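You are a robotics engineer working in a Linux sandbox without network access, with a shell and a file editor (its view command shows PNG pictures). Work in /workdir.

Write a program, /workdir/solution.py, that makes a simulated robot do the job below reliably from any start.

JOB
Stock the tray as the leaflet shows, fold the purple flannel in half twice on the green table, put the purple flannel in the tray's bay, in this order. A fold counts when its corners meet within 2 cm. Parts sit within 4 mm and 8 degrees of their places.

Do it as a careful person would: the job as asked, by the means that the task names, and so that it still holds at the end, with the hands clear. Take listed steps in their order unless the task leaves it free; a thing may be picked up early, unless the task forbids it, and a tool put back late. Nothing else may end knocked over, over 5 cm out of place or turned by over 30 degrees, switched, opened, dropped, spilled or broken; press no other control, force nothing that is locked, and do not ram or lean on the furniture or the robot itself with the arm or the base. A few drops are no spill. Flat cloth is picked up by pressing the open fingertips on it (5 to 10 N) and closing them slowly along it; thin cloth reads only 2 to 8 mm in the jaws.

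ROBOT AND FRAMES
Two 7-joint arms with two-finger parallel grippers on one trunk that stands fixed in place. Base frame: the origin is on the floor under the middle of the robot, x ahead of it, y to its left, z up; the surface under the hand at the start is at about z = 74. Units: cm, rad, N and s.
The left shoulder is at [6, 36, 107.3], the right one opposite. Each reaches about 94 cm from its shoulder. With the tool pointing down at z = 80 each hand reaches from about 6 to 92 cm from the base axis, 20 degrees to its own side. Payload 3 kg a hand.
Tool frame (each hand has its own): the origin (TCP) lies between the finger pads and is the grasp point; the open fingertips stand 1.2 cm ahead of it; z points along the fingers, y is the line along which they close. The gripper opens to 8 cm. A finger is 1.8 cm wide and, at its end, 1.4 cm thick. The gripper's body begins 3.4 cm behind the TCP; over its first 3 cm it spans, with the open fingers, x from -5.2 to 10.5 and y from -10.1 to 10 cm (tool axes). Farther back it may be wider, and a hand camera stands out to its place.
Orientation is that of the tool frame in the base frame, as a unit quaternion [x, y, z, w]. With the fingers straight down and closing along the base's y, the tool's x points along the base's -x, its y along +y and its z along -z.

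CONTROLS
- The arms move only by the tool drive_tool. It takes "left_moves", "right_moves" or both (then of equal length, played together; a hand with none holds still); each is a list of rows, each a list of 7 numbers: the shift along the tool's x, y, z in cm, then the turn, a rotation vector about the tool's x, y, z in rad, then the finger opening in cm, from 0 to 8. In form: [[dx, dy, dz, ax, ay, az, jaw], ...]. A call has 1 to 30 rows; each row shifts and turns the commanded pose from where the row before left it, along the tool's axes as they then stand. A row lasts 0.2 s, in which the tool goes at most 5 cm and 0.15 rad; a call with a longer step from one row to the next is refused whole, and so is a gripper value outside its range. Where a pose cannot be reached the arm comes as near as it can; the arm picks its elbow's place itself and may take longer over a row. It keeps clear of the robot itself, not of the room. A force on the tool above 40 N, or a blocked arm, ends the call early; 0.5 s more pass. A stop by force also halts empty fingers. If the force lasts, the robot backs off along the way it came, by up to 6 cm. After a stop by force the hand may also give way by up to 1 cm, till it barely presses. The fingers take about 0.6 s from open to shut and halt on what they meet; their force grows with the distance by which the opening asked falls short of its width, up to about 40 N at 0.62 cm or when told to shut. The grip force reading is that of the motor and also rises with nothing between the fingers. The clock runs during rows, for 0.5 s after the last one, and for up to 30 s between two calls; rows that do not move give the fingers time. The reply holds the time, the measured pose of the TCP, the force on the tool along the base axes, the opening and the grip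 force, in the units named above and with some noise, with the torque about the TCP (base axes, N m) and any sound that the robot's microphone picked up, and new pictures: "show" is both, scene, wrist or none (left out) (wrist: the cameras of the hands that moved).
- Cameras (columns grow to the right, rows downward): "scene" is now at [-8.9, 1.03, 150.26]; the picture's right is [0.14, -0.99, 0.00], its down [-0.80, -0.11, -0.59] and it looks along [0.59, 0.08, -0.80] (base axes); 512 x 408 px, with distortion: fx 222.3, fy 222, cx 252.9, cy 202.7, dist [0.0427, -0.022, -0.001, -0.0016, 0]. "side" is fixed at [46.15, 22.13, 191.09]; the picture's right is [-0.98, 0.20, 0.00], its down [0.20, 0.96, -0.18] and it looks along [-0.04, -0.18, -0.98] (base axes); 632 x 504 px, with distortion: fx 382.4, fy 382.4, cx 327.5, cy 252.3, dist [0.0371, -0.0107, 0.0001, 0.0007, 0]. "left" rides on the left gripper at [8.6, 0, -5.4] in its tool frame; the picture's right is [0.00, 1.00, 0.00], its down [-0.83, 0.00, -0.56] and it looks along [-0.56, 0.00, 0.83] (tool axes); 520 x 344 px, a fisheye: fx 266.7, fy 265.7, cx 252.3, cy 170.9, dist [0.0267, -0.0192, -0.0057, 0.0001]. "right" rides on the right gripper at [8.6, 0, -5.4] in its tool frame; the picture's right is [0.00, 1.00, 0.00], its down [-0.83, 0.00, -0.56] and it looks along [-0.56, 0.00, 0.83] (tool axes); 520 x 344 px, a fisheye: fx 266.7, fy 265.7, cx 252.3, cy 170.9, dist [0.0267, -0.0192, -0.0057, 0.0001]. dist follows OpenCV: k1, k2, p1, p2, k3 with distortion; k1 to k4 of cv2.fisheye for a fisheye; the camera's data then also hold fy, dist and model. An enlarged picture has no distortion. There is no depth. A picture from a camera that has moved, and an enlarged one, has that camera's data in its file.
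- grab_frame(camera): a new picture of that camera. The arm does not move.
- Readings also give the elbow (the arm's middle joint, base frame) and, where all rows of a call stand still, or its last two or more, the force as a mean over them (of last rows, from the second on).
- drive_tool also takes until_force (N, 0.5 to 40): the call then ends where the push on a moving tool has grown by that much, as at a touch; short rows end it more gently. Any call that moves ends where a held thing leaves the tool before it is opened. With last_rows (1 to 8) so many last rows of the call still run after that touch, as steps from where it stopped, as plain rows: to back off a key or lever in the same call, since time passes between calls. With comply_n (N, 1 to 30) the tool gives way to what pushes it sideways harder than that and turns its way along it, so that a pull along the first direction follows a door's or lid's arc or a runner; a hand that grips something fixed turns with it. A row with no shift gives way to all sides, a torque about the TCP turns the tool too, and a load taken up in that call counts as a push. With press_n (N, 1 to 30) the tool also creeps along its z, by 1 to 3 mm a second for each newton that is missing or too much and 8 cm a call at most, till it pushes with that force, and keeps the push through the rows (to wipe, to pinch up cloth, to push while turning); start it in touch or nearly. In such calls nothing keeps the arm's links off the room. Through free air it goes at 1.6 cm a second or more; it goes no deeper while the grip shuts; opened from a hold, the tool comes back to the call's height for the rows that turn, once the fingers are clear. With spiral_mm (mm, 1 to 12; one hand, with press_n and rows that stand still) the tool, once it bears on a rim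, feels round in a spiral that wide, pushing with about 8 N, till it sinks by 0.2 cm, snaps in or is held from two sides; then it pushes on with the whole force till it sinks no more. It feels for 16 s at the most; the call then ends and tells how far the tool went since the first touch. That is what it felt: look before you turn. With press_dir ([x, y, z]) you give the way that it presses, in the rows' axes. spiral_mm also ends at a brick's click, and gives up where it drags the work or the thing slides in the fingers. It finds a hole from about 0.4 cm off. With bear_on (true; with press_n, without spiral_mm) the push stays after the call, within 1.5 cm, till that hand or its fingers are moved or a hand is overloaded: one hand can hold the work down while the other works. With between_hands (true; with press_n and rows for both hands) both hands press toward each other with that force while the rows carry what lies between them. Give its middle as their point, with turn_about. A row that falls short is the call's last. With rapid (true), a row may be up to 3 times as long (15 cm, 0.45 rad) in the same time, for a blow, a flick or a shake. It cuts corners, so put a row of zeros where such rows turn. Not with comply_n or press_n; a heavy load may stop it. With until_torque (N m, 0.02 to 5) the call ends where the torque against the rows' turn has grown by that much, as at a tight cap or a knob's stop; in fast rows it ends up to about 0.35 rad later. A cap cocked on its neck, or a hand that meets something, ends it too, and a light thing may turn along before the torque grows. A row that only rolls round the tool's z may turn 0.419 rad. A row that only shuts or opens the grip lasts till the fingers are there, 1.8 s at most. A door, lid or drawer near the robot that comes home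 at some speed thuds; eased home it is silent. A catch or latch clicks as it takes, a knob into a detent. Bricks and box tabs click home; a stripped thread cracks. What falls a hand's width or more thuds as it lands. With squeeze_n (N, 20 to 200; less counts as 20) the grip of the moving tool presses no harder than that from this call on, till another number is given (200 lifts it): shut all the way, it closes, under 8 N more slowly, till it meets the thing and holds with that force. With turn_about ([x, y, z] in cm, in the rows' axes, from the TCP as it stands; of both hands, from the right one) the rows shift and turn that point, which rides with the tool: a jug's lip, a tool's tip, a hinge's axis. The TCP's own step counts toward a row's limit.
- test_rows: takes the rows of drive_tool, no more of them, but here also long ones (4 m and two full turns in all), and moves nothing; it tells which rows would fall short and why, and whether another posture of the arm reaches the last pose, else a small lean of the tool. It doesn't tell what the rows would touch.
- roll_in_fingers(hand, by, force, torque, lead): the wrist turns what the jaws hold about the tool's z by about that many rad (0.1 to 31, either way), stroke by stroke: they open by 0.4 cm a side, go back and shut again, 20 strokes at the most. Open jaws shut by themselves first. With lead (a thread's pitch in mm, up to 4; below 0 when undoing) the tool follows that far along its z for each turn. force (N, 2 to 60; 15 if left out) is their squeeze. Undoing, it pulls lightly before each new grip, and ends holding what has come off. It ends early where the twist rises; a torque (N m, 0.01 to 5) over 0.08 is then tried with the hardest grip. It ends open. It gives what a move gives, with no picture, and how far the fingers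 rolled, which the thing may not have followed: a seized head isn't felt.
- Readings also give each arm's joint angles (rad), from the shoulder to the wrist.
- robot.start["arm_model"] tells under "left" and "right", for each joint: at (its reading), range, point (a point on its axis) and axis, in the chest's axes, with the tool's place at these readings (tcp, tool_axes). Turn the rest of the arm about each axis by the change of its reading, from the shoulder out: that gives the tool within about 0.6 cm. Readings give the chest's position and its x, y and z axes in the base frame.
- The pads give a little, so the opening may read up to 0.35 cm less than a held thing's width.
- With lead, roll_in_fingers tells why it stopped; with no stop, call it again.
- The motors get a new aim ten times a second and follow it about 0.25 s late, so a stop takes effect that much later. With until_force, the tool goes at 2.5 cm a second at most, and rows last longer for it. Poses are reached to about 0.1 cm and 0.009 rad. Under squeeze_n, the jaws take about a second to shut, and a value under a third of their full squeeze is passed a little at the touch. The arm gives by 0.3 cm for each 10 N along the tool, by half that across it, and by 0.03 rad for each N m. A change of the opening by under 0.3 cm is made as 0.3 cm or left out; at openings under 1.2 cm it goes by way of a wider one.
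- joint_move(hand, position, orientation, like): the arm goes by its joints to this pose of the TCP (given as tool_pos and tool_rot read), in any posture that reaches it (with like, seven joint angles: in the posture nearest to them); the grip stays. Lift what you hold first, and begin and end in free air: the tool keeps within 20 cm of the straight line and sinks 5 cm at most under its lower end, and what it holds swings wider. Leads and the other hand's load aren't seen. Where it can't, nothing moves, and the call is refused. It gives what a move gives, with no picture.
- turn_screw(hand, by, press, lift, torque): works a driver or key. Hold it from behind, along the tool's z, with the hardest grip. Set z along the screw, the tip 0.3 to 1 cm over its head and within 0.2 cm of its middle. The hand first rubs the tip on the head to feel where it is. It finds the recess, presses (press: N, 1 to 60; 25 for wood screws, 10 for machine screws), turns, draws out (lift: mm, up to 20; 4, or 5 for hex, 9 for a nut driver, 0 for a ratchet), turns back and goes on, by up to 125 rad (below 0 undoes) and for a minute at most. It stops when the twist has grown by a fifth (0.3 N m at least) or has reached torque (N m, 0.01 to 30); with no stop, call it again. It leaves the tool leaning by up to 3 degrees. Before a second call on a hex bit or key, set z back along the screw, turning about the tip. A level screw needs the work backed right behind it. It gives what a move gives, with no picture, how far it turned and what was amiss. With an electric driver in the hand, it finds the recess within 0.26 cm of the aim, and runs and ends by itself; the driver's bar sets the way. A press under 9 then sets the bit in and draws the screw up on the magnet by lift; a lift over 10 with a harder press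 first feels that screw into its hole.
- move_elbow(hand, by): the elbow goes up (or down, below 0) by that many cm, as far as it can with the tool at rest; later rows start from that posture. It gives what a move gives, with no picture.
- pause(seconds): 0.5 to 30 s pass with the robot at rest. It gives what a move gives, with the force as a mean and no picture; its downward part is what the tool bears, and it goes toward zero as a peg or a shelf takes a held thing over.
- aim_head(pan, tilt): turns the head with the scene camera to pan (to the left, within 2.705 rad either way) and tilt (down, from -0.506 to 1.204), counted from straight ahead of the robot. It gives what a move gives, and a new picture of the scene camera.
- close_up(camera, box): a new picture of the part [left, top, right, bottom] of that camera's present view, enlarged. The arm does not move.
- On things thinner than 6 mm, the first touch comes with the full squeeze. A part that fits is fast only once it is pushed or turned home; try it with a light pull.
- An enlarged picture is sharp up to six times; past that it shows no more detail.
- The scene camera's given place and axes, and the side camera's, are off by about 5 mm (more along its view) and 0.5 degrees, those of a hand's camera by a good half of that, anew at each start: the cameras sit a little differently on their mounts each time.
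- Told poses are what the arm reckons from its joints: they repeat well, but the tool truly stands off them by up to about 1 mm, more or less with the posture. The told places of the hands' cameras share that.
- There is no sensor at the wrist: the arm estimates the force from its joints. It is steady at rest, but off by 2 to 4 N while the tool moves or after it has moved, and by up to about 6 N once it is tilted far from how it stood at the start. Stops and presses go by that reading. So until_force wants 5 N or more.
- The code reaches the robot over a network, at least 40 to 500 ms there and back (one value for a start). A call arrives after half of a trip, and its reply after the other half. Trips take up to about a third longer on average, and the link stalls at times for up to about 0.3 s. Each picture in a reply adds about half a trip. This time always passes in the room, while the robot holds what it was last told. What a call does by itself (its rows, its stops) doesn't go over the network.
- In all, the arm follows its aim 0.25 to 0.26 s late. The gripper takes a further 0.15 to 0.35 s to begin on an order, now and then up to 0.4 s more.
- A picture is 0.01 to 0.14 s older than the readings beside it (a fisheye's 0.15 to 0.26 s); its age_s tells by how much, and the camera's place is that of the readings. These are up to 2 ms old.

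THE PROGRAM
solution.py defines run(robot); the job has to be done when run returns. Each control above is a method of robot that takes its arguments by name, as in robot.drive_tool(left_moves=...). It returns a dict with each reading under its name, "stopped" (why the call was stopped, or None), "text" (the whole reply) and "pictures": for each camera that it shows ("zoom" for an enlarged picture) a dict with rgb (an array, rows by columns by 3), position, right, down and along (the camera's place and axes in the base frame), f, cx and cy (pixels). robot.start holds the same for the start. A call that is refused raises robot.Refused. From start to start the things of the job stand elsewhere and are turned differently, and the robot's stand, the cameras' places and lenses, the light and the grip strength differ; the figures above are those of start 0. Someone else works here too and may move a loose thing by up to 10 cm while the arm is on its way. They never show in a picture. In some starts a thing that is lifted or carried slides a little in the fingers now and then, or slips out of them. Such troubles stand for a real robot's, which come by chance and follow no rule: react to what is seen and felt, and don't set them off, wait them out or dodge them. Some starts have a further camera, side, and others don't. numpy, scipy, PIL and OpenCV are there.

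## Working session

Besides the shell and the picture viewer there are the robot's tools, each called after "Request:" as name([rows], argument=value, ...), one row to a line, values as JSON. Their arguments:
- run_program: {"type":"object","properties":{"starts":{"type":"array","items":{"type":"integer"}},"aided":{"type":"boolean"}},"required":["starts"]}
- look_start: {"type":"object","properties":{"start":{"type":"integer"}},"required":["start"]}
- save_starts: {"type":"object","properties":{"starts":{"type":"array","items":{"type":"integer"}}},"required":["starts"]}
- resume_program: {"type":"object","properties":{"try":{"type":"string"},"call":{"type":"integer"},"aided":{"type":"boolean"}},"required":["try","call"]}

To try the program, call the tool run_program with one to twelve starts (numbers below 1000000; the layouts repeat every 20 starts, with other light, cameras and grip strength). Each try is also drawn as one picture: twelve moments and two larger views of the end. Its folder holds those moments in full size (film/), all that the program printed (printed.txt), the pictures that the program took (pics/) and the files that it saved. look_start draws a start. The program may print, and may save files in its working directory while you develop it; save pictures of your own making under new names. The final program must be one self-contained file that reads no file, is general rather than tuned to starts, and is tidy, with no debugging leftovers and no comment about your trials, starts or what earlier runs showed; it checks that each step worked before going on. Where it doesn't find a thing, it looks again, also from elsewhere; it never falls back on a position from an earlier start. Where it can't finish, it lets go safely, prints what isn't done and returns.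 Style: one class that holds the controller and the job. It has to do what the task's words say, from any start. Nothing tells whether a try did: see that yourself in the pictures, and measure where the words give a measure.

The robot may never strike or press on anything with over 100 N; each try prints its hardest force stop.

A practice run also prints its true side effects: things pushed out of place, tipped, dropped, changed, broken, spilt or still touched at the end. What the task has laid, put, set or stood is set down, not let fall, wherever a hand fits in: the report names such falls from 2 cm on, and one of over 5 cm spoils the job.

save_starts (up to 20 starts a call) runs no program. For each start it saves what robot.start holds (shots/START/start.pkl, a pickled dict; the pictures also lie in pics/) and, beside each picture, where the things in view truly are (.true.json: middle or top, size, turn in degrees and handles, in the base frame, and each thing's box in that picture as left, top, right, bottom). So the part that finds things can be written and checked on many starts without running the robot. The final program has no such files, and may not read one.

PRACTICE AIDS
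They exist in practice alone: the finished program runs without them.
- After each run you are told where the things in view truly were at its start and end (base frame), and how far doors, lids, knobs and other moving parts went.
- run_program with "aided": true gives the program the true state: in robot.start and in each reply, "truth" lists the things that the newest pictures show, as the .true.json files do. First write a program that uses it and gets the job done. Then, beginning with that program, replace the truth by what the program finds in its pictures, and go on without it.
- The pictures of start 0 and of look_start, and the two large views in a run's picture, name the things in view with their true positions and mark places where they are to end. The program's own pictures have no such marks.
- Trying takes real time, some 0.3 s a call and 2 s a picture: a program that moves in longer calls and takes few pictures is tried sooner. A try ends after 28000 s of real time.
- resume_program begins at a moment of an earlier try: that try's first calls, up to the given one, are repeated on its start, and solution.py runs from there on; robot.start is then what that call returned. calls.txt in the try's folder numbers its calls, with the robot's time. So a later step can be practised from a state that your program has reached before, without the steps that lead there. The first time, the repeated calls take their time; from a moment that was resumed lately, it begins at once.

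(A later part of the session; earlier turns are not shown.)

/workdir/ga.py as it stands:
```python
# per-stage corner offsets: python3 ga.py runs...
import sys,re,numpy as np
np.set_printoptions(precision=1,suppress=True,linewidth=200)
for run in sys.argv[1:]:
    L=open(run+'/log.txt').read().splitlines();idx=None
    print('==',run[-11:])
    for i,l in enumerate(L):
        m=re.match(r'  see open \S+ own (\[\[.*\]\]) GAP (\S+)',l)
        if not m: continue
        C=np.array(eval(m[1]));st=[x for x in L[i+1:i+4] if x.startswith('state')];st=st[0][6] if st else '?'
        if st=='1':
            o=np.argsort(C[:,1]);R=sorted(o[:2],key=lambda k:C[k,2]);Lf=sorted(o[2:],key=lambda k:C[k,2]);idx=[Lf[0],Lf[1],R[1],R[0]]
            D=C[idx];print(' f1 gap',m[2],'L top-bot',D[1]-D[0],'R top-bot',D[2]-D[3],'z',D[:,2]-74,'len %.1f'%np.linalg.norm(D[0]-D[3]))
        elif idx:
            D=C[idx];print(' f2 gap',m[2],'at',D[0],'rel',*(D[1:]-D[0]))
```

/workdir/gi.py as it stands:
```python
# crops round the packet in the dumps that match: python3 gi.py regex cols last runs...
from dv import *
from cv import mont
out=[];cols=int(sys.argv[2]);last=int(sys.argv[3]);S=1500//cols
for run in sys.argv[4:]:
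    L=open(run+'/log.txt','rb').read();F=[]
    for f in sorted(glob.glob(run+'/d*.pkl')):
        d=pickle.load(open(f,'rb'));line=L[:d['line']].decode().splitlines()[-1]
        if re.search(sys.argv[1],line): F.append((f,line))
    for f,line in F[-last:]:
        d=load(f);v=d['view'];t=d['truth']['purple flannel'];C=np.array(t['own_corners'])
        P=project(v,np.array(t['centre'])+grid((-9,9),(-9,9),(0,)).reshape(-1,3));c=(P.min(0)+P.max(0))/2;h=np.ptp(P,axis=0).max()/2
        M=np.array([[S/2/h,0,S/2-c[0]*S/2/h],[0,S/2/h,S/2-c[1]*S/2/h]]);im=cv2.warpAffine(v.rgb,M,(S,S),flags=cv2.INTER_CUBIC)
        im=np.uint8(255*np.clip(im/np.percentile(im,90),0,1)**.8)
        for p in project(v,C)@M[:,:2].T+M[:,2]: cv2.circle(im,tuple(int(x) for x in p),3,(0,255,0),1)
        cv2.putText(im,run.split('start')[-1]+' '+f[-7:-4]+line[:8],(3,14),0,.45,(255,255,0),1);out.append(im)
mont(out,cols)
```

```bash
cd /workdir; python3 ga.py runs/040_start* | cut -c1-170
```

```text
== 40_start121
 f1 gap 0.58 L top-bot [ 0.  -0.5  2. ] R top-bot [0.3 0.5 0.5] z [0.3 2.3 0.8 0.3] len 29.6
 f2 gap 1.40 at [49.2  0.8 74.3] rel [-0.4 -0.4  0.5] [-0.3  1.   2.2] [-0.4 -0.3  2.2]
 f2 gap 1.55 at [ 76.9 -12.1  74.3] rel [0.5 0.4 0.5] [ 0.3 -0.8  2.3] [0.7 0.7 2.2]
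 f2 gap 2.42 at [75.9 14.  74.9] rel [0.8 0.1 0.5] [ 0.4 -1.6  2.3] [1.6 0.5 1.8]
== 40_start122
 f1 gap 0.71 L top-bot [0.4 0.1 0.6] R top-bot [0.1 0.7 1.1] z [0.3 0.9 1.5 0.4] len 29.6
 f2 gap 1.04 at [39.9  4.2 74.3] rel [0.3 0.3 0.5] [0.  1.  1.6] [0.3 0.  2.5]
 f2 gap 1.02 at [ 68.5 -11.3  74.3] rel [-0.1 -0.4  0.5] [ 0.2 -1.   1.6] [-0.3 -0.2  2.4]
 f2 gap 2.52 at [67.4 11.1 75.1] rel [0.  1.6 0.3] [0.4 1.3 1.3] [0.3 2.5 2.4]
== 40_start123
 f1 gap 1.03 L top-bot [-0.9  0.5  0.2] R top-bot [-0.6  0.3  0.2] z [0.5 0.7 0.7 0.5] len 29.1
 f2 gap 1.78 at [36.8  6.7 74.3] rel [-1.   0.3  0.1] [-1.1  1.4  2. ] [-0.8  0.   2.1]
 f2 gap 1.78 at [61.  -6.8 74.3] rel [ 1.1 -0.4  0.1] [ 1.1 -1.4  2. ] [1.  0.2 2. ]
 f2 gap 4.44 at [60.9 16.3 75.7] rel [ 1.5  2.7 -0.8] [1.9 1.6 1.2] [2.3 3.8 0.9]
== 40_start124
 f1 gap 0.89 L top-bot [0.4 0.1 0.5] R top-bot [0.4 0.8 1.4] z [0.4 0.9 1.8 0.4] len 29.5
 f2 gap 1.58 at [36.9  6.5 74.3] rel [0.2 0.2 0.5] [0.5 1.5 0.9] [-0.1  0.4  1.9]
 f2 gap 1.36 at [62.  -6.9 74.3] rel [-0.1  0.   0.6] [-0.5 -1.2  0.9] [ 0.3 -0.1  2. ]
 f2 gap 1.70 at [61.  18.5 74.9] rel [-0.1 -0.2  0.5] [ 0.1 -1.5  0.7] [ 1.3 -0.3  2. ]
== 40_start126
 f1 gap 1.58 L top-bot [0.1 0.1 1.8] R top-bot [0.9 1.3 0.5] z [0.3 2.1 0.8 0.3] len 29.6
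 f2 gap 1.70 at [39.3  5.6 74.3] rel [-0.2  0.2  0.7] [0.  1.7 2.5] [0.2 0.4 2.3]
 f2 gap 1.60 at [67.5 -6.4 74.3] rel [ 0.2 -0.2  0.7] [-0.1 -1.6  2.4] [-0.1 -0.2  2.3]
 f2 gap 3.31 at [66.9 21.1 74.9] rel [ 0.5 -0.8  0.6] [ 0.3 -3.3  1.9] [ 0.5 -1.7  2.1]
== 40_start128
 f1 gap 1.49 L top-bot [-0.8 -0.7  0.2] R top-bot [-0.5  1.4  1.4] z [0.3 0.5 1.7 0.3] len 30.0
 f2 gap 1.53 at [40.2 -3.4 74.3] rel [-0.6 -0.9  0. ] [-0.4  0.4  0.7] [0.2 0.4 2.4]
 f2 gap 1.79 at [ 68.  -21.7  74.3] rel [0.5 1.  0. ] [ 0.4 -0.5  0.7] [-0.3 -0.6  2.3]
 f2 gap 1.77 at [66.6  1.8 75.5] rel [ 0.7 -0.7 -0.5] [0.6 0.  0.4] [0.2 1.  1.7]
== 40_start131
 f1 gap 1.14 L top-bot [0.6 0.5 0.1] R top-bot [-0.3  1.1  1.4] z [0.6 0.7 2.2 0.8] len 29.5
 f2 gap 0.91 at [44.5 -5.3 74.3] rel [0.6 0.6 0.1] [-0.1  0.9  0.7] [0.2 0.7 1.9]
 f2 gap 1.00 at [ 73.7 -21.2  74.3] rel [-0.5 -0.6  0.1] [ 0.1 -1.   0.6] [-0.3 -0.9  1.9]
 f2 gap 1.61 at [72.5  1.2 75.2] rel [-0.5  1.3  0.2] [0.1 1.2 0.7] [-0.2  1.6  1.7]
== 40_start134
 f1 gap 0.82 L top-bot [0.4 0.  0.6] R top-bot [-0.2  0.8  0.6] z [0.3 0.9 1.2 0.6] len 29.7
 f2 gap 0.98 at [39.5 -7.5 74.3] rel [0.1 0.2 0.5] [-0.3  0.7  1.6] [ 0.1 -0.2  2.1]
 f2 gap 1.30 at [ 66.6 -23.   74.3] rel [0.  0.  0.6] [ 0.4 -0.5  1.6] [0.3 0.8 2.1]
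 f2 gap 1.61 at [67.4  2.8 74.9] rel [-0.3 -0.4  0.5] [ 0.  -1.3  1.5] [0.2 0.3 2. ]
== 40_start135
 f1 gap 1.12 L top-bot [0.3 0.2 0.5] R top-bot [-0.5  1.   0.7] z [0.3 0.8 1.5 0.8] len 29.6
 f2 gap 1.90 at [ 37.5 -11.2  74.3] rel [0.2 0.4 0.4] [0.  1.9 1.2] [1.4 1.  1.6]
 f2 gap 1.70 at [ 62.2 -26.9  74.3] rel [ 0.  -0.2  0.5] [ 0.  -1.7  1.1] [-1.  -0.7  1.7]
 f2 gap 3.41 at [62.7 -0.4 74.9] rel [-0.6 -0.9  0.1] [-0.3 -3.4  0.2] [-0.7 -2.2  1.3]
== 040_start97
 f1 gap 0.86 L top-bot [ 0.7 -0.5  1.7] R top-bot [0.4 0.6 0.6] z [0.4 2.1 0.9 0.3] len 29.6
 f2 gap 1.34 at [38.8 -2.8 74.3] rel [ 0.4 -0.2  0.6] [0.4 0.9 2.4] [-0.2 -0.3  2.3]
 f2 gap 1.39 at [ 67.4 -17.1  74.3] rel [-0.4  0.3  0.6] [-0.4 -0.7  2.3] [0.3 0.5 2.3]
 f2 gap 2.06 at [67.2  8.7 74.9] rel [-0.2  0.4  0.6] [ 0.  -1.4  2. ] [1.  0.4 1.9]
== 040_start98
== 040_start99
 f1 gap 1.00 L top-bot [0.8 0.  0.9] R top-bot [-0.6  0.8  0.9] z [1.1 2.  1.8 0.9] len 29.0
 f2 gap 1.91 at [40.9 -1.3 74.5] rel [0.8 0.3 0.4] [ 0.2  1.9 -0.2] [0.3 0.7 1.4]
 f2 gap 2.12 at [ 68.6 -15.   74.5] rel [-0.7 -0.5  0.4] [ 0.3 -2.1 -0.2] [-0.2 -1.   1.4]
 f2 gap 3.71 at [67.5 10.6 75.1] rel [-0.4 -0.6  0.3] [-0.3 -3.7 -0.2] [ 0.  -2.3  1.2]
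```

```bash
cd /workdir; python3 gi.py '@close' 4 2 runs/041_start{127,129,130,132,137,141}
```

```text
(no output)
```

View /workdir/v/a.png

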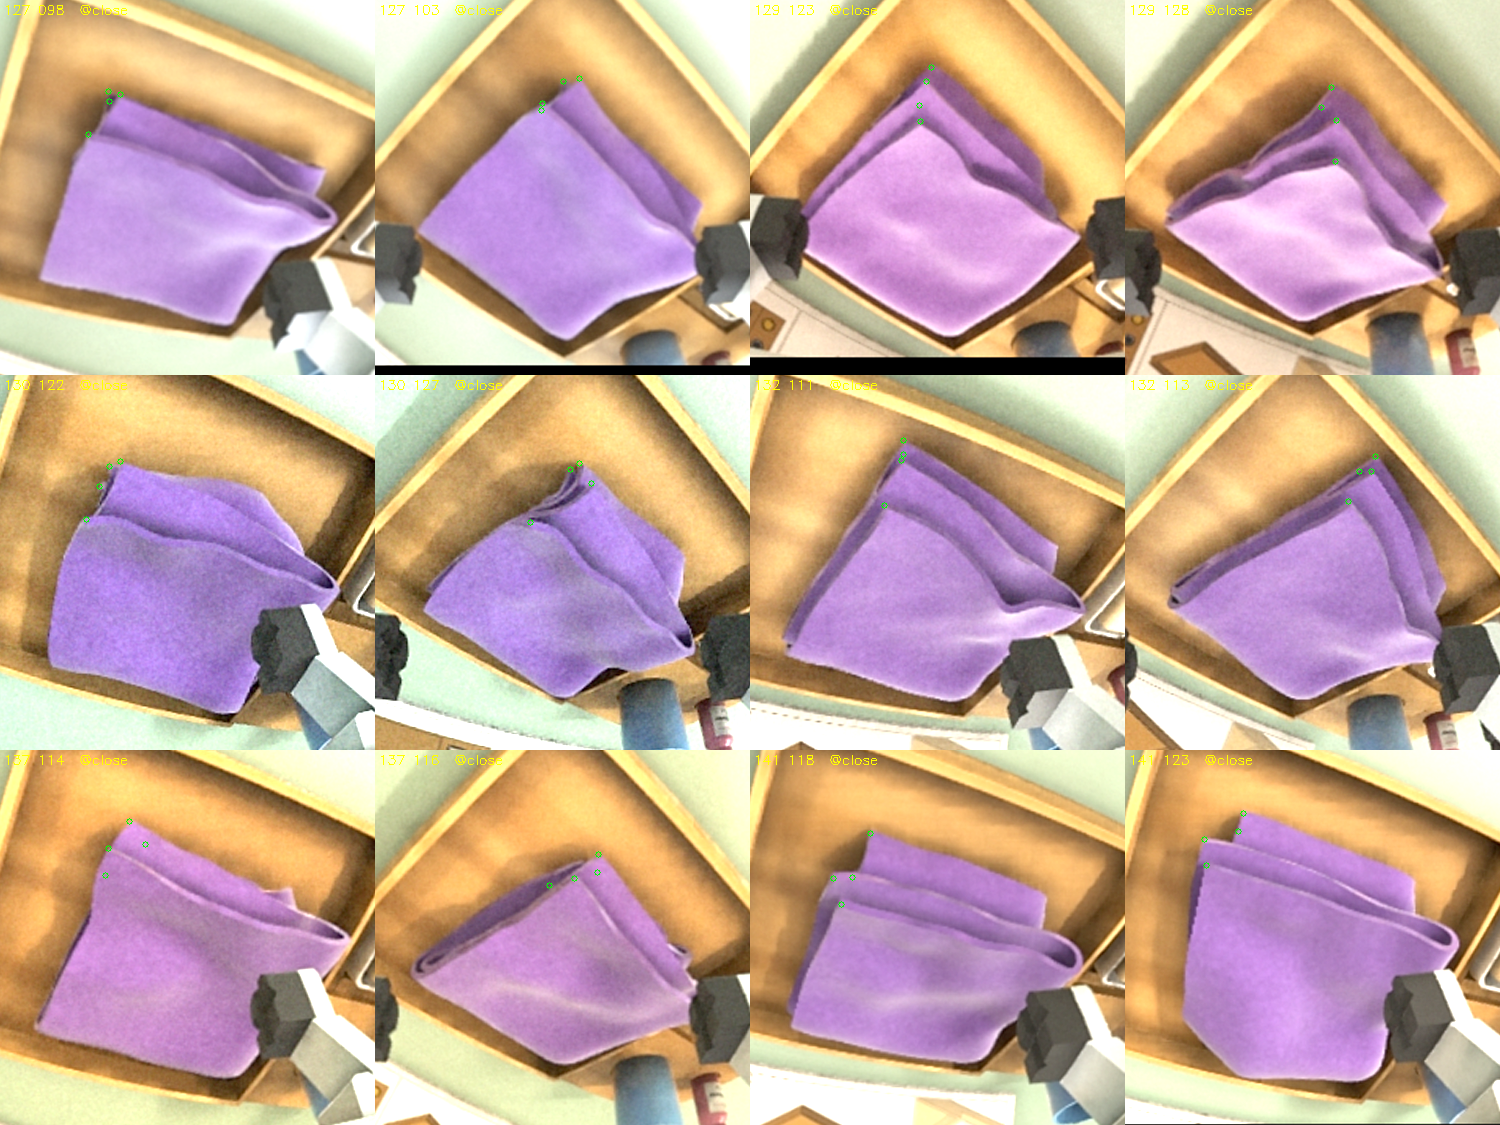

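```bash
cd /workdir; for r in runs/041_start{127,129,130,132,137,140,141}; do grep -A5 STROKE $r/log.txt | grep -E "STROKE|@|press" | cut -c1-150 | sed 's/, /,/g; s/gap.*//' ; done | head -120
```

```text
STROKE h2.1 inset4.5 [2.4,0.7]
  @before G3.52 [59.3,12.1,1.0] [[-1.6,0.2,-0.1],[-3.5,-0.4,0.9],[-2.9,-0.9,2.8]] 
    press [0.9,1.7,1.4]
  @close  G2.61 [59.3,12.1,0.9] [[-1.6,1.0,0.0],[-2.6,0.2,0.6],[-1.8,-0.2,2.1]] 
STROKE h1.7 inset4.5 [2.0,0.3]
  @before G2.61 [59.3,12.1,0.9] [[-1.6,1.0,0.0],[-2.6,0.2,0.6],[-1.8,-0.2,2.1]] 
    press [0.1,0.3,1.6]
  @close  G1.43 [59.2,12.1,0.9] [[-0.6,1.1,0.0],[-1.4,0.3,1.2],[-0.3,0.0,2.2]] 
STROKE h2.1 inset4.5 [1.5,-0.2]
  @before G2.31 [60.9,10.9,0.9] [[-0.8,1.2,0.0],[-2.2,0.7,1.7],[-1.2,0.1,3.4]] 
    press [0.1,1.1,0.4]
  @close  G2.33 [60.5,11.7,0.9] [[-1.1,1.1,0.0],[-2.3,0.4,1.1],[-1.1,-0.2,2.8]] 
STROKE h1.3 inset4.5 [1.4,0.1]
  @before G2.33 [60.5,11.7,0.9] [[-1.1,1.1,0.0],[-2.3,0.4,1.1],[-1.1,-0.2,2.8]] 
    press [0.2,2.4,4.8]
  @close  G2.16 [60.3,12.3,0.9] [[-1.0,1.1,0.0],[-2.1,0.5,1.0],[-0.8,-0.3,2.9]] 
STROKE h2.1 inset4.5 [1.2,-0.1]
  @before G2.26 [60.5,10.8,0.9] [[-0.9,1.1,0.0],[-2.2,0.5,1.6],[-0.8,0.0,3.3]] 
    press [1.1,1.3,2.9]
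  @close  G2.24 [60.4,11.1,0.9] [[-1.3,1.1,0.0],[-2.2,0.4,1.5],[-0.6,-0.1,3.0]] 
STROKE h1.3 inset4.5 [1.0,0.0]
  @before G2.24 [60.4,11.1,0.9] [[-1.3,1.1,0.0],[-2.2,0.4,1.5],[-0.6,-0.1,3.0]] 
    press [-0.1,0.4,5.2]
  @close  G1.94 [60.4,11.2,0.9] [[-1.0,1.2,0.0],[-1.9,0.4,1.4],[-0.2,-0.3,3.1]] 
STROKE h2.1 inset4.5 [-0.2,-1.6]
  @before G2.55 [61.4,10.2,1.3] [[-1.0,-0.5,-0.4],[-0.9,2.0,2.2],[0.7,1.4,3.3]] 
    press [0.6,1.9,4.2]
  @close  G1.82 [60.5,9.7,0.9] [[-1.1,0.1,0.0],[-0.9,0.4,2.0],[0.7,-0.2,3.2]] 
STROKE h1.3 inset4.5 [-0.3,-2.5]
  @before G3.06 [63.1,9.4,0.9] [[-0.9,2.2,0.0],[-0.6,3.0,2.1],[0.6,2.4,3.4]] 
    press [-1.2,3.1,7.4]
  @close  G2.37 [63.3,9.4,0.9] [[-1.1,2.1,0.0],[-1.1,1.8,1.9],[0.0,0.3,2.9]] 
STROKE h2.1 inset4.5 [0.1,-1.4]
  @before G2.69 [57.0,14.3,0.9] [[0.3,2.5,0.0],[0.7,2.6,1.6],[-0.3,1.0,3.8]] 
    press [-0.8,1.4,0.8]
  @close  G2.92 [57.1,14.3,0.9] [[0.3,2.9,0.0],[0.6,2.8,1.6],[-0.2,0.4,3.1]] 
STROKE h1.7 inset4.5 [0.9,-1.1]
  @before G2.42 [56.8,4.1,0.9] [[0.0,1.7,0.0],[-1.0,2.2,0.7],[-1.0,0.6,3.7]] 
    press [-0.9,-1.5,4.3]
  @close  G2.24 [57.1,4.3,0.9] [[-0.4,1.7,0.0],[-1.0,2.0,1.0],[-0.6,0.0,3.0]] 
STROKE h2.1 inset4.5 [1.4,-1.2]
  @before G2.52 [57.3,5.3,0.9] [[-0.8,1.9,0.4],[-1.4,2.1,1.3],[-1.6,0.7,4.3]] 
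    press [-0.9,-1.2,1.7]
  @close  G2.42 [57.2,5.4,0.9] [[-0.3,2.4,0.0],[-0.7,2.2,0.8],[-1.0,0.6,2.9]] 
STROKE h1.7 inset4.5 [0.9,-1.1]
  @before G2.42 [57.2,5.4,0.9] [[-0.3,2.4,0.0],[-0.7,2.2,0.8],[-1.0,0.6,2.9]] 
    press [-2.5,0.5,3.0]
  @close  G2.53 [57.1,5.5,0.9] [[-0.8,2.2,0.0],[-1.2,2.0,0.9],[-0.4,-0.3,2.9]] 
STROKE h1.3 inset4.5 [1.1,2.2]
  @before G3.94 [53.2,6.6,0.9] [[-0.8,-0.3,0.0],[-1.7,-1.1,0.8],[-1.6,-3.6,2.7]] 
    press [-0.3,0.0,3.7]
  @close  G2.62 [52.6,6.4,0.9] [[-0.6,0.7,0.3],[-0.4,0.4,1.0],[-0.3,-1.9,2.1]] 
STROKE h1.3 inset4.5 [0.2,1.4]
  @before G2.62 [52.6,6.4,0.9] [[-0.6,0.7,0.3],[-0.4,0.4,1.0],[-0.3,-1.9,2.1]] 
    press [-2.5,2.1,4.8]
  @close  G2.04 [52.2,6.5,0.9] [[-0.5,0.8,0.3],[-0.4,0.5,1.0],[-0.1,-1.2,2.1]] 
STROKE h1.0 inset7.5 [0.0,-1.2]
  @before G2.04 [52.2,6.5,0.9] [[-0.5,0.8,0.3],[-0.4,0.5,1.0],[-0.1,-1.2,2.1]] 
    press [-1.8,2.4,10.1]
  @close  G2.32 [52.4,6.5,0.9] [[-0.5,0.7,0.4],[-0.3,0.3,1.1],[-0.2,-1.6,2.2]] 
STROKE h2.1 inset4.5 [0.1,1.1]
  @before G2.32 [52.4,6.5,0.9] [[-0.5,0.7,0.4],[-0.3,0.3,1.1],[-0.2,-1.6,2.2]] 
    press [1.1,-1.1,0.4]
  @close  G2.10 [52.4,6.5,0.9] [[-0.5,0.8,0.3],[-0.4,0.4,1.0],[-0.4,-1.3,2.2]] 
STROKE h1.0 inset7.5 [0.0,-1.2]
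  @before G2.10 [52.4,6.5,0.9] [[-0.5,0.8,0.3],[-0.4,0.4,1.0],[-0.4,-1.3,2.2]] 
    press [-1.1,1.4,11.8]
  @close  G2.60 [52.6,6.4,0.9] [[-0.4,0.8,0.4],[-0.3,0.1,1.1],[-0.4,-1.8,2.2]] 
STROKE h1.3 inset4.5 [0.2,1.4]
  @before G2.60 [52.6,6.4,0.9] [[-0.4,0.8,0.4],[-0.3,0.1,1.1],[-0.4,-1.8,2.2]] 
    press [-2.7,1.9,5.5]
  @close  G2.10 [52.4,6.4,0.9] [[-0.2,1.2,0.2],[-0.1,0.7,1.0],[-0.2,-0.9,2.1]] 
STROKE h1.3 inset4.5 [1.4,1.5]
  @before G2.48 [53.4,11.5,0.9] [[-0.3,-1.9,0.5],[-1.0,-0.1,0.9],[-1.7,-1.8,1.3]] 
    press [-1.3,-0.7,5.2]
  @close  G2.11 [53.3,11.6,1.0] [[0.2,-1.2,0.4],[0.0,0.9,0.8],[-0.7,-0.7,1.3]] 
STROKE h2.1 inset4.5 [1.0,-1.6]
  @before G2.55 [57.2,9.8,0.9] [[-0.3,0.0,1.5],[-0.5,2.5,1.0],[-1.2,1.3,2.6]] 
    press [-0.9,-0.3,1.4]
  @close  G2.62 [56.4,9.9,0.9] [[-0.0,-1.6,1.1],[-0.3,1.0,1.1],[-0.9,-0.3,2.3]] 
STROKE h1.7 inset4.5 [1.9,-0.0]
  @before G3.20 [55.3,11.7,0.9] [[-1.5,-2.1,0.8],[-1.4,1.1,0.9],[-2.0,-0.3,1.9]] 
    press [-0.1,-2.5,2.8]
  @close  G3.21 [55.2,12.7,0.9] [[-1.6,-2.1,0.8],[-1.3,1.1,0.8],[-1.7,-0.3,1.9]] 
STROKE h1.7 inset4.5 [-0.8,-2.4]
  @before G3.44 [67.4,13.8,1.0] [[0.8,0.5,-0.2],[0.0,3.2,2.6],[1.5,3.1,3.1]] 
    press [-2.1,-0.4,3.5]
  @close  G1.92 [67.5,13.9,0.9] [[0.0,1.1,0.0],[-0.9,1.7,3.1],[0.4,1.4,3.5]] 
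STROKE h2.1 inset4.5 [0.5,-1.5]
  @before G2.43 [67.2,14.2,0.9] [[-0.4,2.4,0.0],[-1.3,1.4,3.0],[-0.5,1.5,3.4]] 
    press [0.0,-0.4,0.9]
  @close  G3.00 [67.2,14.2,0.9] [[-0.1,3.0,0.0],[-1.2,1.4,2.7],[-0.2,0.5,2.8]] 
STROKE h1.7 inset4.5 [0.9,-0.7]
  @before G2.40 [67.6,14.6,0.9] [[-0.1,2.4,0.0],[-1.5,1.2,2.6],[-0.7,0.5,2.9]] 
    press [-1.9,0.4,4.6]
  @close  G2.80 [67.7,14.9,0.9] [[-0.1,2.8,0.0],[-1.4,1.4,2.6],[-0.6,0.3,2.8]] 
```

```bash
cd /workdir; grep -n -B22 -A12 "STOP" runs/041_start133/log.txt | cut -c1-190 | sed -n 1,100p; grep -n "DECK =\|FLOOR =\|WALL =\|^DECK\|^TABLE\|^BAY\|^HOLES" src/a_vision.py
```

```text
47-  sight green 0.76 E[-0.05 -0.05  0.  ] y-24 t0/0
48-  plan cost 3.0 pitch 0 yaw 44 place yaw -70
49-  sight green 0.79 E[ 0.01 -0.    0.  ] y2 t0/0
50-  plan cost 3.0 pitch 0 yaw -150 place yaw 70
51-  sight green 0.72 E[-0.09  0.    0.  ] y-1 t0/0
52-  held 0.67 0.74 0.69 dev [-0.02 -0.15 -0.11][-0.  0.  0.] E[-0.09  0.02  0.14] y-1 t0/0
53-  label turn -0 doubt 1 E[-0.17 -0.02  0.  ] y-1 t0/0
54-  grip 2.62 34.8
55-  held 0.66 0.81 0.75 dev [ 0.01 -0.05 -0.13][0. 0. 1.] E[ 0.   -0.05  0.14] y-1 t1/0
56-  tray 0.94 E[0.17 0.03 0.  ] y0 t0/0
57-  down (0, 0) above 0.19 [0.7, -0.6, 2.0]
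58-  tray 0.92 E[ 0.19 -0.    0.  ] y0 t0/0
59-  sight green 0.85 E[ 0.02 -0.01  0.  ] y-1 t0/0
60-  check [-0.04 -0.03  0.  ] turn 0.9 doubt 2
61-yellow t 154.2
62-  plan cost 1.4 pitch 0 yaw -139 place yaw 40
63-  sight yellow 0.76 E[0.03 0.02 0.  ] y-1 t0/0
64-  plan cost 1.6 pitch 0 yaw 63 place yaw -40
65-  sight yellow 0.75 E[ 0.09 -0.05  0.  ] y1 t0/0
66-  held 0.67 0.70 0.75 dev [ 0.   -0.03 -0.15][ 0. -3.  1.] E[ 0.1  -0.05  0.05] y-0 t3/0
67-  label turn -2 doubt 2 E[0.14 0.03 0.  ] y-1 t0/0
68-  grip 2.6 34.8
69:  STOP stopped in row 12 (left hand): the held thing left the tool; the commanded pose is now the measured one
70-  LOST 0.0
71-  sight yellow 0.73 E[-0.37 -0.21  0.63] y-176 t90/74
72-  check [-4.67  8.92  2.93] turn 0.0 doubt 0
73-black t 182.5
74-  plan cost 3.2 pitch 0 yaw -50 place yaw -50
75-  sight black 0.80 E[-0.   -0.04  0.  ] y-0 t0/0
76-  plan cost 3.5 pitch 0 yaw 130 place yaw -70
77-  sight black 0.80 E[0.05 0.06 0.  ] y1 t0/0
78-  held 0.79 0.74 0.78 dev [-0.03 -0.11 -0.04][ 0. -1. -1.] E[ 0.02  0.08 -0.02] y2 t2/0
79-  label turn 1 doubt 2 E[-0.02  0.11  0.  ] y2 t0/0
80-  grip 2.62 34.9
81-  held 0.68 0.67 0.59 dev [-0.09 -0.03 -0.05][ 0. -1.  0.] E[-0.01 -0.06 -0.02] y2 t1/0
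--
152-  label turn -0 doubt 2 E[-0.13  0.03  0.  ] y1 t0/0
153-  grip 2.62 35.3
154-  held 0.68 0.41 0.58 dev [-0.23 -0.05 -0.59][ 0. 14. -1.] E[0.47 0.28 2.62] y-2 t14/1
155-  tray 0.92 E[0.32 0.16 0.  ] y1 t0/0
156-  down (0, 0) above 2.84 [-1.9, -0.3, 2.6]
157-  down (-0.13, 0) above 2.77 [-1.1, 1.3, 4.0]
158-  down (0.13, 0) above 2.77 [0.7, 0.4, 3.8]
159-  held 0.69 0.60 0.64 dev [ 0.14  0.01 -0.3 ][-0. -0.  2.] E[ 0.1  -0.04  2.98] y-3 t1/4
160-  tray 0.91 E[0.2  0.07 0.  ] y0 t0/0
161-  SHORT [0.66 0.27] [array([42.47, 37.25, 81.31])]
162-  down (0, 0) above 2.99 [-0.9, 0.3, 7.8]
163-  down (0, 0.13) above 2.94 [-0.4, -1.2, 4.4]
164-  down (0, -0.13) above 2.90 [2.2, -0.4, 3.4]
165-  down (-0.26, 0) above 2.81 [-1.2, 0.3, 5.5]
166-  down (0.26, 0) above 2.76 [1.3, 1.2, 0.0]
167-  held 0.67 0.70 0.69 dev [0.26 0.01 0.01][-0. -0. -1.] E[-0.04 -0.13  2.67] y-4 t0/3
168-  tray 0.89 E[0.23 0.09 0.  ] y0 t0/0
169-  down (0, 0) above 2.64 [-1.2, -0.9, 5.4]
170-  down (-0.15, 0.2) above 2.63 [-1.2, -5.0, 2.7]
171-  down (-0.15, -0.2) above 2.59 [0.6, -2.5, 2.4]
172-  down (0.15, 0.2) above 2.55 [-0.2, -0.6, 3.3]
173-  down (0.15, -0.2) above 2.54 [-0.1, 1.8, 1.8]
174:  STOP stopped in row 12 (left hand): the force on the tool passed its limit at 44 N (the readings are from after the
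175-  held 0.60 0.35 0.39 dev [-0.03  0.02  0.04][-0. -2. -1.] E[ 1.46 -0.62  1.4 ] y10 t2/36
176-  held 0.52 0.40 0.42 dev [-0.23 -0.    0.24][ 0. -1.  5.] E[ 1.86 -0.97  1.16] y4 t2/47
177-  down (0, 0) above -0.60 [0.6, -0.2, 1.8]
178-  sight yellow 0.55 E[ 2.19 -0.35 -2.17] y179 t90/90
179-  check [-4.43 20.08  1.33] turn -0.0 doubt 0
180-yellow t 445.4
181-  plan cost 4.2 pitch -78 yaw 154 spot [40.28 56.96 74.  ] tilt 0
182-  not seen yellow 0.49
183-survey dish 0.93 E[ 0.27 -0.1   0.  ] y0 t0/0
184-survey tumbler 0.83 E[ 0.12 -0.05  0.  ] y0 t0/0
185-survey soap 0.68 E[0.27 0.06 0.  ] y1 t0/0
186-  sight yellow 0.91 E[-1.62  0.64 -0.51] y-18 t126/90
--
234-dish t 590.4
235-  plan cost 5.7 pitch -24 yaw -88 place yaw -85
236-  sight dish 0.96 E[-0.02 -0.01  0.  ] y1 t0/0
237-  held 0.74 0.72 0.68 dev [-0.17  0.03  0.04][0. 0. 0.] E[-0.03 -0.12 -0.19] y1 t0/0
238-  grip 0.21 35.2
239-  held 0.83 0.90 0.73 dev [ 0.07 -0.05 -0.17][ 0.  0. -0.] E[-0.06  0.02  0.11] y1 t0/1
240-  tray 0.94 E[0.04 0.08 0.  ] y-0 t0/0
241-  down (0, 0) above 1.49 [-1.9, 0.1, 6.5]
242-  down (-0.13, 0) above 1.61 [-2.4, 1.4, 3.7]
243-  down (0.13, 0) above 1.56 [-2.1, -0.9, 4.9]
244-  held 0.81 0.83 0.86 dev [ 0.14  0.   -0.08][-0. -6. -0.] E[-0.08  0.08  0.33] y1 t6/9
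245-  tray 0.97 E[-0.01  0.05  0.  ] y-0 t0/0
246-  down (0, 0) above 1.58 [-0.4, 1.5, 6.7]
247-  down (0, 0.13) above 1.47 [-2.6, 2.3, 8.7]
248-  down (0, -0.13) above 1.21 [-0.9, 1.2, 6.0]
249-  down (-0.26, 0) above 1.21 [-0.2, 0.8, 6.9]
250-  down (0.26, 0) above 1.25 [-3.0, -0.8, 7.8]
251-  held 0.84 0.74 0.63 dev [ 0.05 -0.04  0.09][-0. -6. -0.] E[-0.15  0.07  0.41] y1 t6/12
252-  tray 0.96 E[-0.    0.17  0.  ] y-0 t0/0
253-  down (0, 0) above 1.27 [-2.5, 0.6, 5.1]
254-  down (-0.15, 0.2) above 1.32 [-2.6, 0.5, 4.4]
255-  down (-0.15, -0.2) above 1.40 [-1.0, 0.3, 3.7]
256:  STOP stopped in row 4 (left hand): the held thing left the tool; the commanded pose is now the measured one
257-  down (0.15, 0.2) above 1.09 [0.2, -0.6, 2.4]
258-  sight dish 0.75 E[-0.06 -0.11 -1.  ] y3 t0/25
259-  check [-0.37  0.18  0.8 ] turn -2.3 doubt 0
260-dish t 656.6
261-Traceback (most recent call last):
15:TABLE = 74.0
159:FLOOR, DECK, WALL = 0.6, 2.2, 2.8
160:HOLES = [(x, 15.1) for x in (-8.1, -2.7, 2.7, 8.1)]
200:TABLE_COLOUR = np.array([-0.09, -0.17, 5.05])
```

```bash
cd /workdir; sed -n 186,234p runs/041_start133/log.txt | cut -c1-150; python3 dv.py runs/041_start133 'held 0.68 0.41|held 0.69 0.60|held 0.83 0.90|sight dish 0.75' 4; cat t7.py
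```

```text
  sight yellow 0.91 E[-1.62  0.64 -0.51] y-18 t126/90
  plan cost 25.2 pitch 90 yaw -43 spot [ 45.88 -28.11  75.33] tilt 90
  sight yellow 0.55 E[-2.62  1.21  1.3 ] y25 t0/90
  plan cost 2.0 pitch 0 yaw -30 place yaw -26
  sight yellow 0.58 E[ 1.72 -0.57 -2.17] y-180 t90/90
  no plan
  sight yellow 0.64 E[ 0.55 -0.43 -2.17] y-178 t90/90
  no plan
  sight yellow 0.60 E[ 0.28 -0.79 -2.17] y-178 t90/90
  no plan
  sight yellow 0.66 E[-2.78  1.13  1.3 ] y25 t0/90
  plan cost 1.9 pitch 0 yaw -30 place yaw -26
  sight yellow 0.55 E[ 1.85 -0.63 -2.17] y-180 t90/90
  no plan
  sight yellow 0.60 E[-2.16  1.75  1.3 ] y25 t0/90
  plan cost 2.0 pitch 0 yaw -30 place yaw -26
  sight yellow 0.57 E[ 1.71 -0.71 -2.17] y-0 t90/90
yellow t 516.0
  no plan
  sight yellow 0.59 E[ 0.73 -0.19 -2.17] y180 t90/90
  no plan
  sight yellow 0.62 E[-2.14  1.84  1.3 ] y25 t0/90
  plan cost 2.0 pitch 0 yaw -30 place yaw -26
  sight yellow 0.58 E[ 1.69 -0.74 -2.17] y-180 t90/90
yellow t 530.3
  no plan
  sight yellow 0.62 E[ 0.75 -0.17 -2.17] y180 t90/90
  no plan
  sight yellow 0.61 E[-2.13  1.84  1.3 ] y25 t0/90
  plan cost 2.0 pitch 0 yaw -30 place yaw -26
  sight yellow 0.59 E[ 1.7  -0.71 -2.17] y-180 t90/90
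  no plan
  sight yellow 0.64 E[ 0.03  0.11 -1.37] y-180 t90/90
  plan cost 26.6 pitch 90 yaw -25 spot [ 45.88 -28.11  75.33] tilt 90
  sight yellow 0.56 E[ 1.96 -0.54 -2.17] y179 t90/90
  no plan
  sight yellow 0.59 E[ 0.13 -0.82 -2.17] y-179 t90/90
tumbler t 568.2
  plan cost 2.5 pitch 0 yaw -61 place yaw 4
  sight tumbler 0.79 E[-0.02 -0.05  0.  ] y0 t0/0
  held 0.87 0.79 0.79 dev [ 0.05  0.07 -0.1 ][-0. -0. -2.] E[-0.04  0.02  0.05] y0 t0/0
  grip 5.31 34.6
  held 0.74 0.76 0.79 dev [ 0.04 -0.05 -0.1 ][-0. -0.  1.] E[ 0.05 -0.05  0.09] y0 t1/1
  tray 0.85 E[ 0.08 -0.06  0.  ] y-0 t0/0
  down (0, 0) above 0.04 [1.9, -0.5, 0.7]
  tray 0.78 E[ 0.1  -0.07  0.  ] y-0 t0/0
  sight tumbler 0.89 E[ 0.07 -0.09  0.  ] y0 t0/0
  check [-0.04  0.08  0.  ] turn 0.0 doubt 0
dish t 590.4
d066.pkl   held 0.68 0.41 0.58 dev [-0.23 -0.05 -0.59][ 0. 14. -1.] E[0.47 0.28 2.62] y-2 t14/1
d068.pkl   held 0.69 0.60 0.64 dev [ 0.14  0.01 -0.3 ][-0. -0.  2.] E[ 0.1  -0.04  2.98] y-3 t1/4
d102.pkl   held 0.83 0.90 0.73 dev [ 0.07 -0.05 -0.17][ 0.  0. -0.] E[-0.06  0.02  0.11] y1 t0/1
d108.pkl   sight dish 0.75 E[-0.06 -0.11 -1.  ] y3 t0/25
import sys,glob,pickle,re,os
os.makedirs('/tmp/w',exist_ok=True);S=open('solution.py').read();os.chdir('/tmp/w');exec(S);os.chdir('/workdir')
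def log(*a): print(*a)
def dump(*a,**k): pass
def dumps(run,pat):
    L=open(run+'/log.txt','rb').read()
    for f in sorted(glob.glob(run+'/d*.pkl')):
        d=pickle.load(open(f,'rb'));line=L[:d['line']].decode().splitlines()[-1]
        if re.search(pat,line):
            p=dict(d['picture']);p['rgb']=cv2.imdecode(p['rgb'],1);d['view']=make_view(p,d['mount'],d['boxes']);TRUTH.update(d['truth'])
            j=WelcomeTrayJob.__new__(WelcomeTrayJob);j.tray=d['tray'];j.parts=d['parts'];j.votes={};j.stocked=set();j.order=list(BOTTLES);d['job']=j
            yield f,line,d
if __name__=='__main__':
  for k in (29,31,32):
    n=0
    for f,line,d in dumps(f'runs/021_start{k}','sight (dish|soap) 0.[678]|tray 0.[0-6]'):
        j=d['job'];n+=1
        if n>7:break
        print(f[-8:],line[:60],'->',end='')
        if d['name']=='tray':
            j.sight_tray(d['view'],[(d['tool']['left'],(-3,-2,-1),(3,2,2.4))] if 'soap' not in j.parts else [])
        else:
            if apart(j.parts[d['name']],j.goal(d['name']))[0]<2: j.parts[d['name']]=j.goal(d['name'])
            j.sight(d['name'],d['view'])
```

View /workdir/v/a.png

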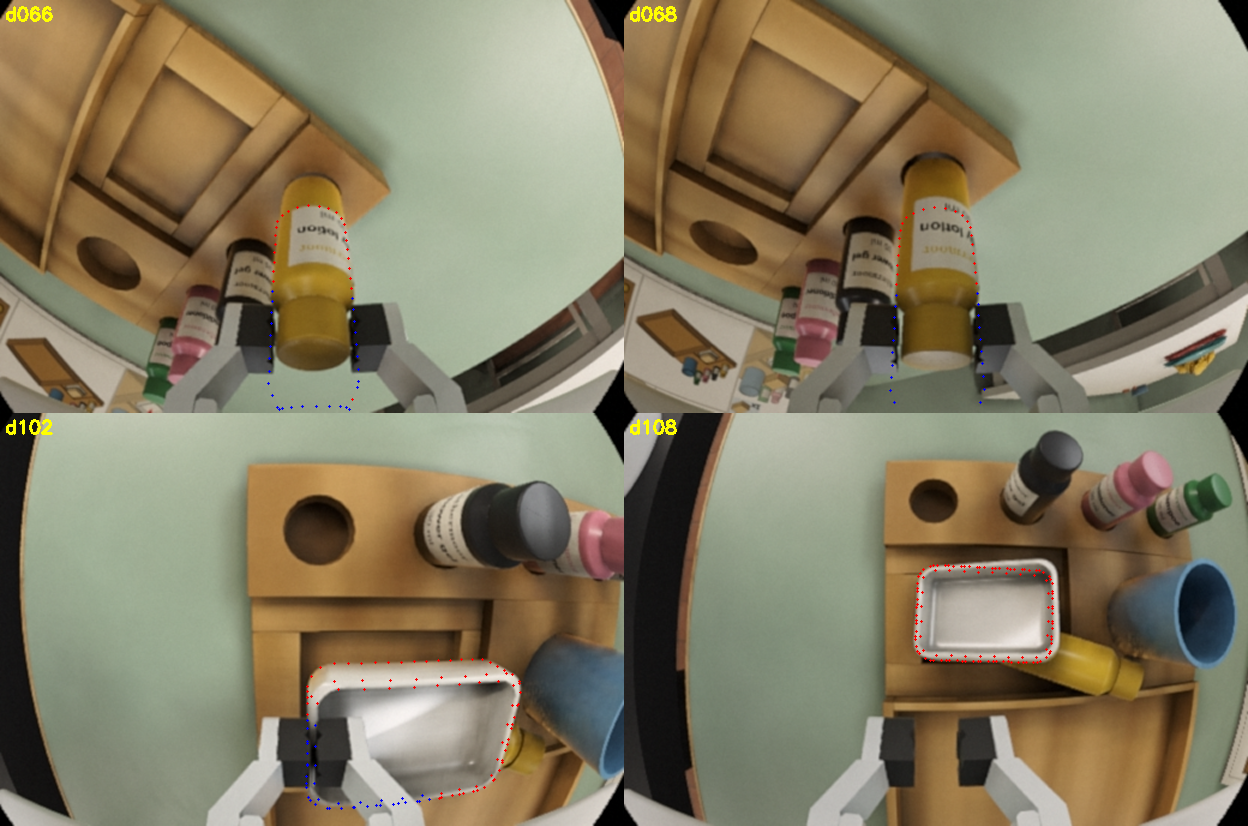

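```bash
cd /workdir; grep -n "def search" -A42 src/a_vision.py; grep -n "def match_part" -A25 src/a_vision.py; grep -n "def match_leaning" -A25 src/a_vision.py;  grep -n "def fit_part" -A22 src/a_vision.py; sed -n 155,200p src/a_vision.py
```

```text
368:def search(view, lines, poses, shifts, colour=None, middle=None, boxes=()):
369-    """Tries each pose with each shift; returns the best by contrast across its lines and colour within them."""
370-    best = (-1.0, poses[0])
371-    step = np.sort(norm(shifts - shifts[0], axis=1))[1]
372-    for X in poses:
373-        points, tangents = lines(view, X)
374-        points, tangents = apply(X, points), tangents @ X[:3, :3].T
375-        seen = ~hidden(view.eye, points, view.boxes + list(boxes))
376-        if seen.sum() < 10:
377-            continue
378-        points, tangents = points[seen], tangents[seen]
379-        across = pixels_and_normals(view, points, tangents)[1]
380-        across *= max(1.2, 0.7 * step * view.picture['f'] / norm(points.mean(0) - view.eye))
381-        pixels = project(view, points + shifts[:, None])
382-        merit = np.minimum(norm(sample(view.tone, pixels + across) - sample(view.tone, pixels - across), axis=-1)
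383-                           / 0.15, 1)
384-        if colour:
385-            inner = 0.75 * points + 0.25 * apply(X, middle) + shifts[:, None]
386-            merit = 0.6 * merit + 0.4 * sample(view.colours[colour], project(view, inner))
387-        inside = in_picture(view, pixels)
388-        merit = (merit * inside).sum(1) / np.maximum(inside.sum(1), 0.6 * len(seen))
389-        if merit.max() > best[0]:
390-            best = (merit.max(), pose(shifts[merit.argmax()]) @ X)
391-    return best
392-
393-
394-def level_shifts(half, step):
395-    return at(grid(span(half, step), span(half, step)).reshape(-1, 2), 0)
396-
397-
398-def part_lines(shape, label=False):
399-    """The lines function of a part: its outline, the rims that face the eye and perhaps its label's edges."""
400-    def lines(view, X):
401-        eye = apply(inv(X), view.eye)
402-        look = unit(shape.middle - eye)
403-        plane = np.linalg.svd(look[None])[2][1:]
404-
405-        def flat(points):
406-            return ((points - eye) @ plane.T / ((points - eye) @ look)[:, None] * 1000).astype(np.float32)
407-
408-        found, nearer = [], []
409-        for piece in sorted(shape.pieces, key=lambda piece: norm(piece.mean(0) - eye)):
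410-            hull = piece[cv2.convexHull(flat(piece), returnPoints=False).ravel()]
494:def match_part(view, name, xy, z, fallen=False, boxes=()):
495-    """Like fit_part for a part that rests near xy, turned in any way."""
496-    shape = SHAPES[name]
497-    lines = part_lines(shape)
498-    X = search(view, lines, resting_poses(shape, xy, z, fallen), level_shifts(2.1, 0.3), name, shape.middle, boxes)[1]
499-    ends = [X]
500-    if fallen and shape.round:
501-        ends.append(X @ pose(shape.middle, (180, 0, 0)) @ pose(-shape.middle))
502-    starts = [search(view, lines, [X], level_shifts(0.6, 0.1), name, shape.middle, boxes)[1] for X in ends]
503-    return max((fit_part(view, name, X, boxes) for X in starts), key=lambda match: match[0])
504-
505-
506-def match_leaning(view, name, resting, z, boxes=()):
507-    """Like match_part for a part that has one end on the level z and the other propped up."""
508-    shape = SHAPES[name]
509-    lines, middle, poses = part_lines(shape), apply(resting, shape.middle), []
510-    for yaw, way, lean in itertools.product(span(20, 10), range(0, 360, 45), (16, 32)):
511-        X = pose(middle, at(lean * bearing(way), 0)) @ pose(turn=(0, 0, yaw)) @ pose(-middle) @ resting
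512-        poses.append(raised(X, z - apply(X, np.vstack(shape.pieces))[:, 2].min()))
513-    start = search(view, lines, poses, level_shifts(2.1, 0.3), name, shape.middle, boxes)[1]
514-    middle = apply(start, shape.middle)
515-
516-    def place(x):
517-        return pose(middle + x[:3], x[3:]) @ pose(-middle) @ start
518-
519-    X = place(fit_edges([view], lines, place, (0.4, 0.4, 0.2, 6, 6, 6), (6, 5, 4, 3, 2), boxes)[0])
506:def match_leaning(view, name, resting, z, boxes=()):
507-    """Like match_part for a part that has one end on the level z and the other propped up."""
508-    shape = SHAPES[name]
509-    lines, middle, poses = part_lines(shape), apply(resting, shape.middle), []
510-    for yaw, way, lean in itertools.product(span(20, 10), range(0, 360, 45), (16, 32)):
511-        X = pose(middle, at(lean * bearing(way), 0)) @ pose(turn=(0, 0, yaw)) @ pose(-middle) @ resting
512-        poses.append(raised(X, z - apply(X, np.vstack(shape.pieces))[:, 2].min()))
513-    start = search(view, lines, poses, level_shifts(2.1, 0.3), name, shape.middle, boxes)[1]
514-    middle = apply(start, shape.middle)
515-
516-    def place(x):
517-        return pose(middle + x[:3], x[3:]) @ pose(-middle) @ start
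518-
519-    X = place(fit_edges([view], lines, place, (0.4, 0.4, 0.2, 6, 6, 6), (6, 5, 4, 3, 2), boxes)[0])
520-    return fit_part(view, name, X, boxes)
521-
522-
523-def find_tray(view):
524-    """Fits the tray's edges to the largest patch of wood, which glare may make as pale as the soap."""
525-    cell = 0.4
526-    points = at(grid(np.arange(15, 110, cell), np.arange(-70, 75, cell)), TABLE + DECK)
527-    wood = np.uint8(share(view, 'wood', points) + share(view, 'soap', points) > 0.4)
528-    wood = cv2.morphologyEx(wood, cv2.MORPH_CLOSE, np.ones((3, 3), np.uint8))
529-    count, labels, stats, _ = cv2.connectedComponentsWithStats(
530-        cv2.morphologyEx(wood, cv2.MORPH_OPEN, np.ones((13, 13), np.uint8)))
531-    if count < 2:
486:def fit_part(view, name, X, boxes=()):
487-    """The merit, from 0 to 1, and the fitted pose of a part that rests at about X."""
488-    shape = SHAPES[name]
489-    X, support = fit_flat([view], part_lines(shape), X, (5, 4, 3, 2), (0.4, 0.4, 4), boxes)
490-    merit = search(view, part_lines(shape), [X], level_shifts(0.1, 0.1), name, shape.middle, boxes)[0]
491-    return (merit + support) / 2, X
492-
493-
494-def match_part(view, name, xy, z, fallen=False, boxes=()):
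495-    """Like fit_part for a part that rests near xy, turned in any way."""
496-    shape = SHAPES[name]
497-    lines = part_lines(shape)
498-    X = search(view, lines, resting_poses(shape, xy, z, fallen), level_shifts(2.1, 0.3), name, shape.middle, boxes)[1]
499-    ends = [X]
500-    if fallen and shape.round:
501-        ends.append(X @ pose(shape.middle, (180, 0, 0)) @ pose(-shape.middle))
502-    starts = [search(view, lines, [X], level_shifts(0.6, 0.1), name, shape.middle, boxes)[1] for X in ends]
503-    return max((fit_part(view, name, X, boxes) for X in starts), key=lambda match: match[0])
504-
505-
506-def match_leaning(view, name, resting, z, boxes=()):
507-    """Like match_part for a part that has one end on the level z and the other propped up."""
508-    shape = SHAPES[name]
SHAPES = {**dict.fromkeys(BOTTLES, BOTTLE), 'tumbler': TUMBLER, 'dish': DISH, 'soap': SOAP}
LABEL_ARC, LABEL_RADIUS, LABEL_LOW, LABEL_HIGH = 75, 1.35, 2.5, 5.5

# The tray's frame lies under its middle, with x from the front to the back and the bottles' holes toward +y.
FLOOR, DECK, WALL = 0.6, 2.2, 2.8
HOLES = [(x, 15.1) for x in (-8.1, -2.7, 2.7, 8.1)]
TUMBLER_HOLE, RECESS, BAY = (5.2, 8.1), (-5.0, 8.12), (0.0, -7.15)
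TRAY_EDGES = joined(
    [trace(disc(1.43, DECK) + at(hole, 0), 20) for hole in HOLES]
    + [trace(disc(2.6, DECK) + at(TUMBLER_HOLE, 0), 32),
       trace(ring(3.82, 2.64, 0, 1.4, 4) + at(RECESS, 0), 28),
       trace(at([(-10.9, 17.9), (10.9, 17.9), (10.9, 4)], DECK), 28, closed=False),
       trace(at([(-11, 3), (-11, -18), (11, -18), (11, 3)], WALL), 45, closed=False),
       trace(at([(-10.45, -17), (-10.45, 3.05), (10, 3.05)], WALL), 28, closed=False),
       trace(at([(-10.9, 12.4), (0, 12.4), (0, 3.8)], DECK), 28, closed=False)])
TRAY_BLOCKS = (((-11, 12.4, 0), (11, 18, DECK)), ((0, 3, 0), (11, 12.4, DECK)), ((-11, 3, 0), (0, 12.4, 1.4)))
TRAY_SKIN = np.vstack([trace(at([(-11, 3.4), (-11, -18), (11, -18), (11, 3.4)], WALL), 90)[0],
                       at(grid(span(11, 1), np.arange(13, 18.5)), DECK).reshape(-1, 3),
                       at(grid(np.arange(12), np.arange(4, 13)), DECK).reshape(-1, 3),
                       at(grid(np.arange(-11, 0), np.arange(4, 13)), 1.4).reshape(-1, 3)])

# The leaflet's frame lies at the middle of its foot, with x toward its back; FACE turns that frame into its face.
FACE = pose(turn=(0, 28, 0))
FACE_HALF, FACE_HEIGHT = 21.0, 29.8
FACE_CORNERS = apply(FACE, [(0, FACE_HALF, 0), (0, -FACE_HALF, 0), (0, -FACE_HALF, FACE_HEIGHT),
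                            (0, FACE_HALF, FACE_HEIGHT)])
LEAFLET_SKIN = apply(FACE, grid([0], span(FACE_HALF, 1.5), np.linspace(0, FACE_HEIGHT, 21)).reshape(-1, 3))

SIDE = 30.0
OUTLINE_STEP = 0.2

# Mean and spread of log(red / green), log(blue / green) and log(brightness), each taken relative to the table's.
COLOURS = {
    'table': ((0, 0, -0.1), (0.04, 0.05, 0.45)),
    'yellow': ((0.26, -0.9, 0.15), (0.07, 0.25, 0.4)),
    'black': ((0.07, 0.06, -1.25), (0.07, 0.1, 0.4)),
    'pink': ((0.5, 0.18, 0.15), (0.15, 0.08, 0.35)),
    'green': ((-0.45, -0.38, -0.35), (0.17, 0.13, 0.45)),
    'tumbler': ((-0.35, 0.35, -0.6), (0.22, 0.16, 0.8)),
    'dish': ((0.11, 0.08, 0.25), (0.04, 0.05, 0.3)),
    'soap': ((0.19, -0.12, 0.35), (0.04, 0.06, 0.28)),
    'wood': ((0.35, -0.4, -0.1), (0.09, 0.14, 0.55)),
    'flannel': ((0.38, 0.6, -0.5), (0.12, 0.17, 0.7)),
    'floor': ((0.6, -0.08, -0.6), (0.12, 0.1, 0.45)),
}
TABLE_COLOUR = np.array([-0.09, -0.17, 5.05])
```

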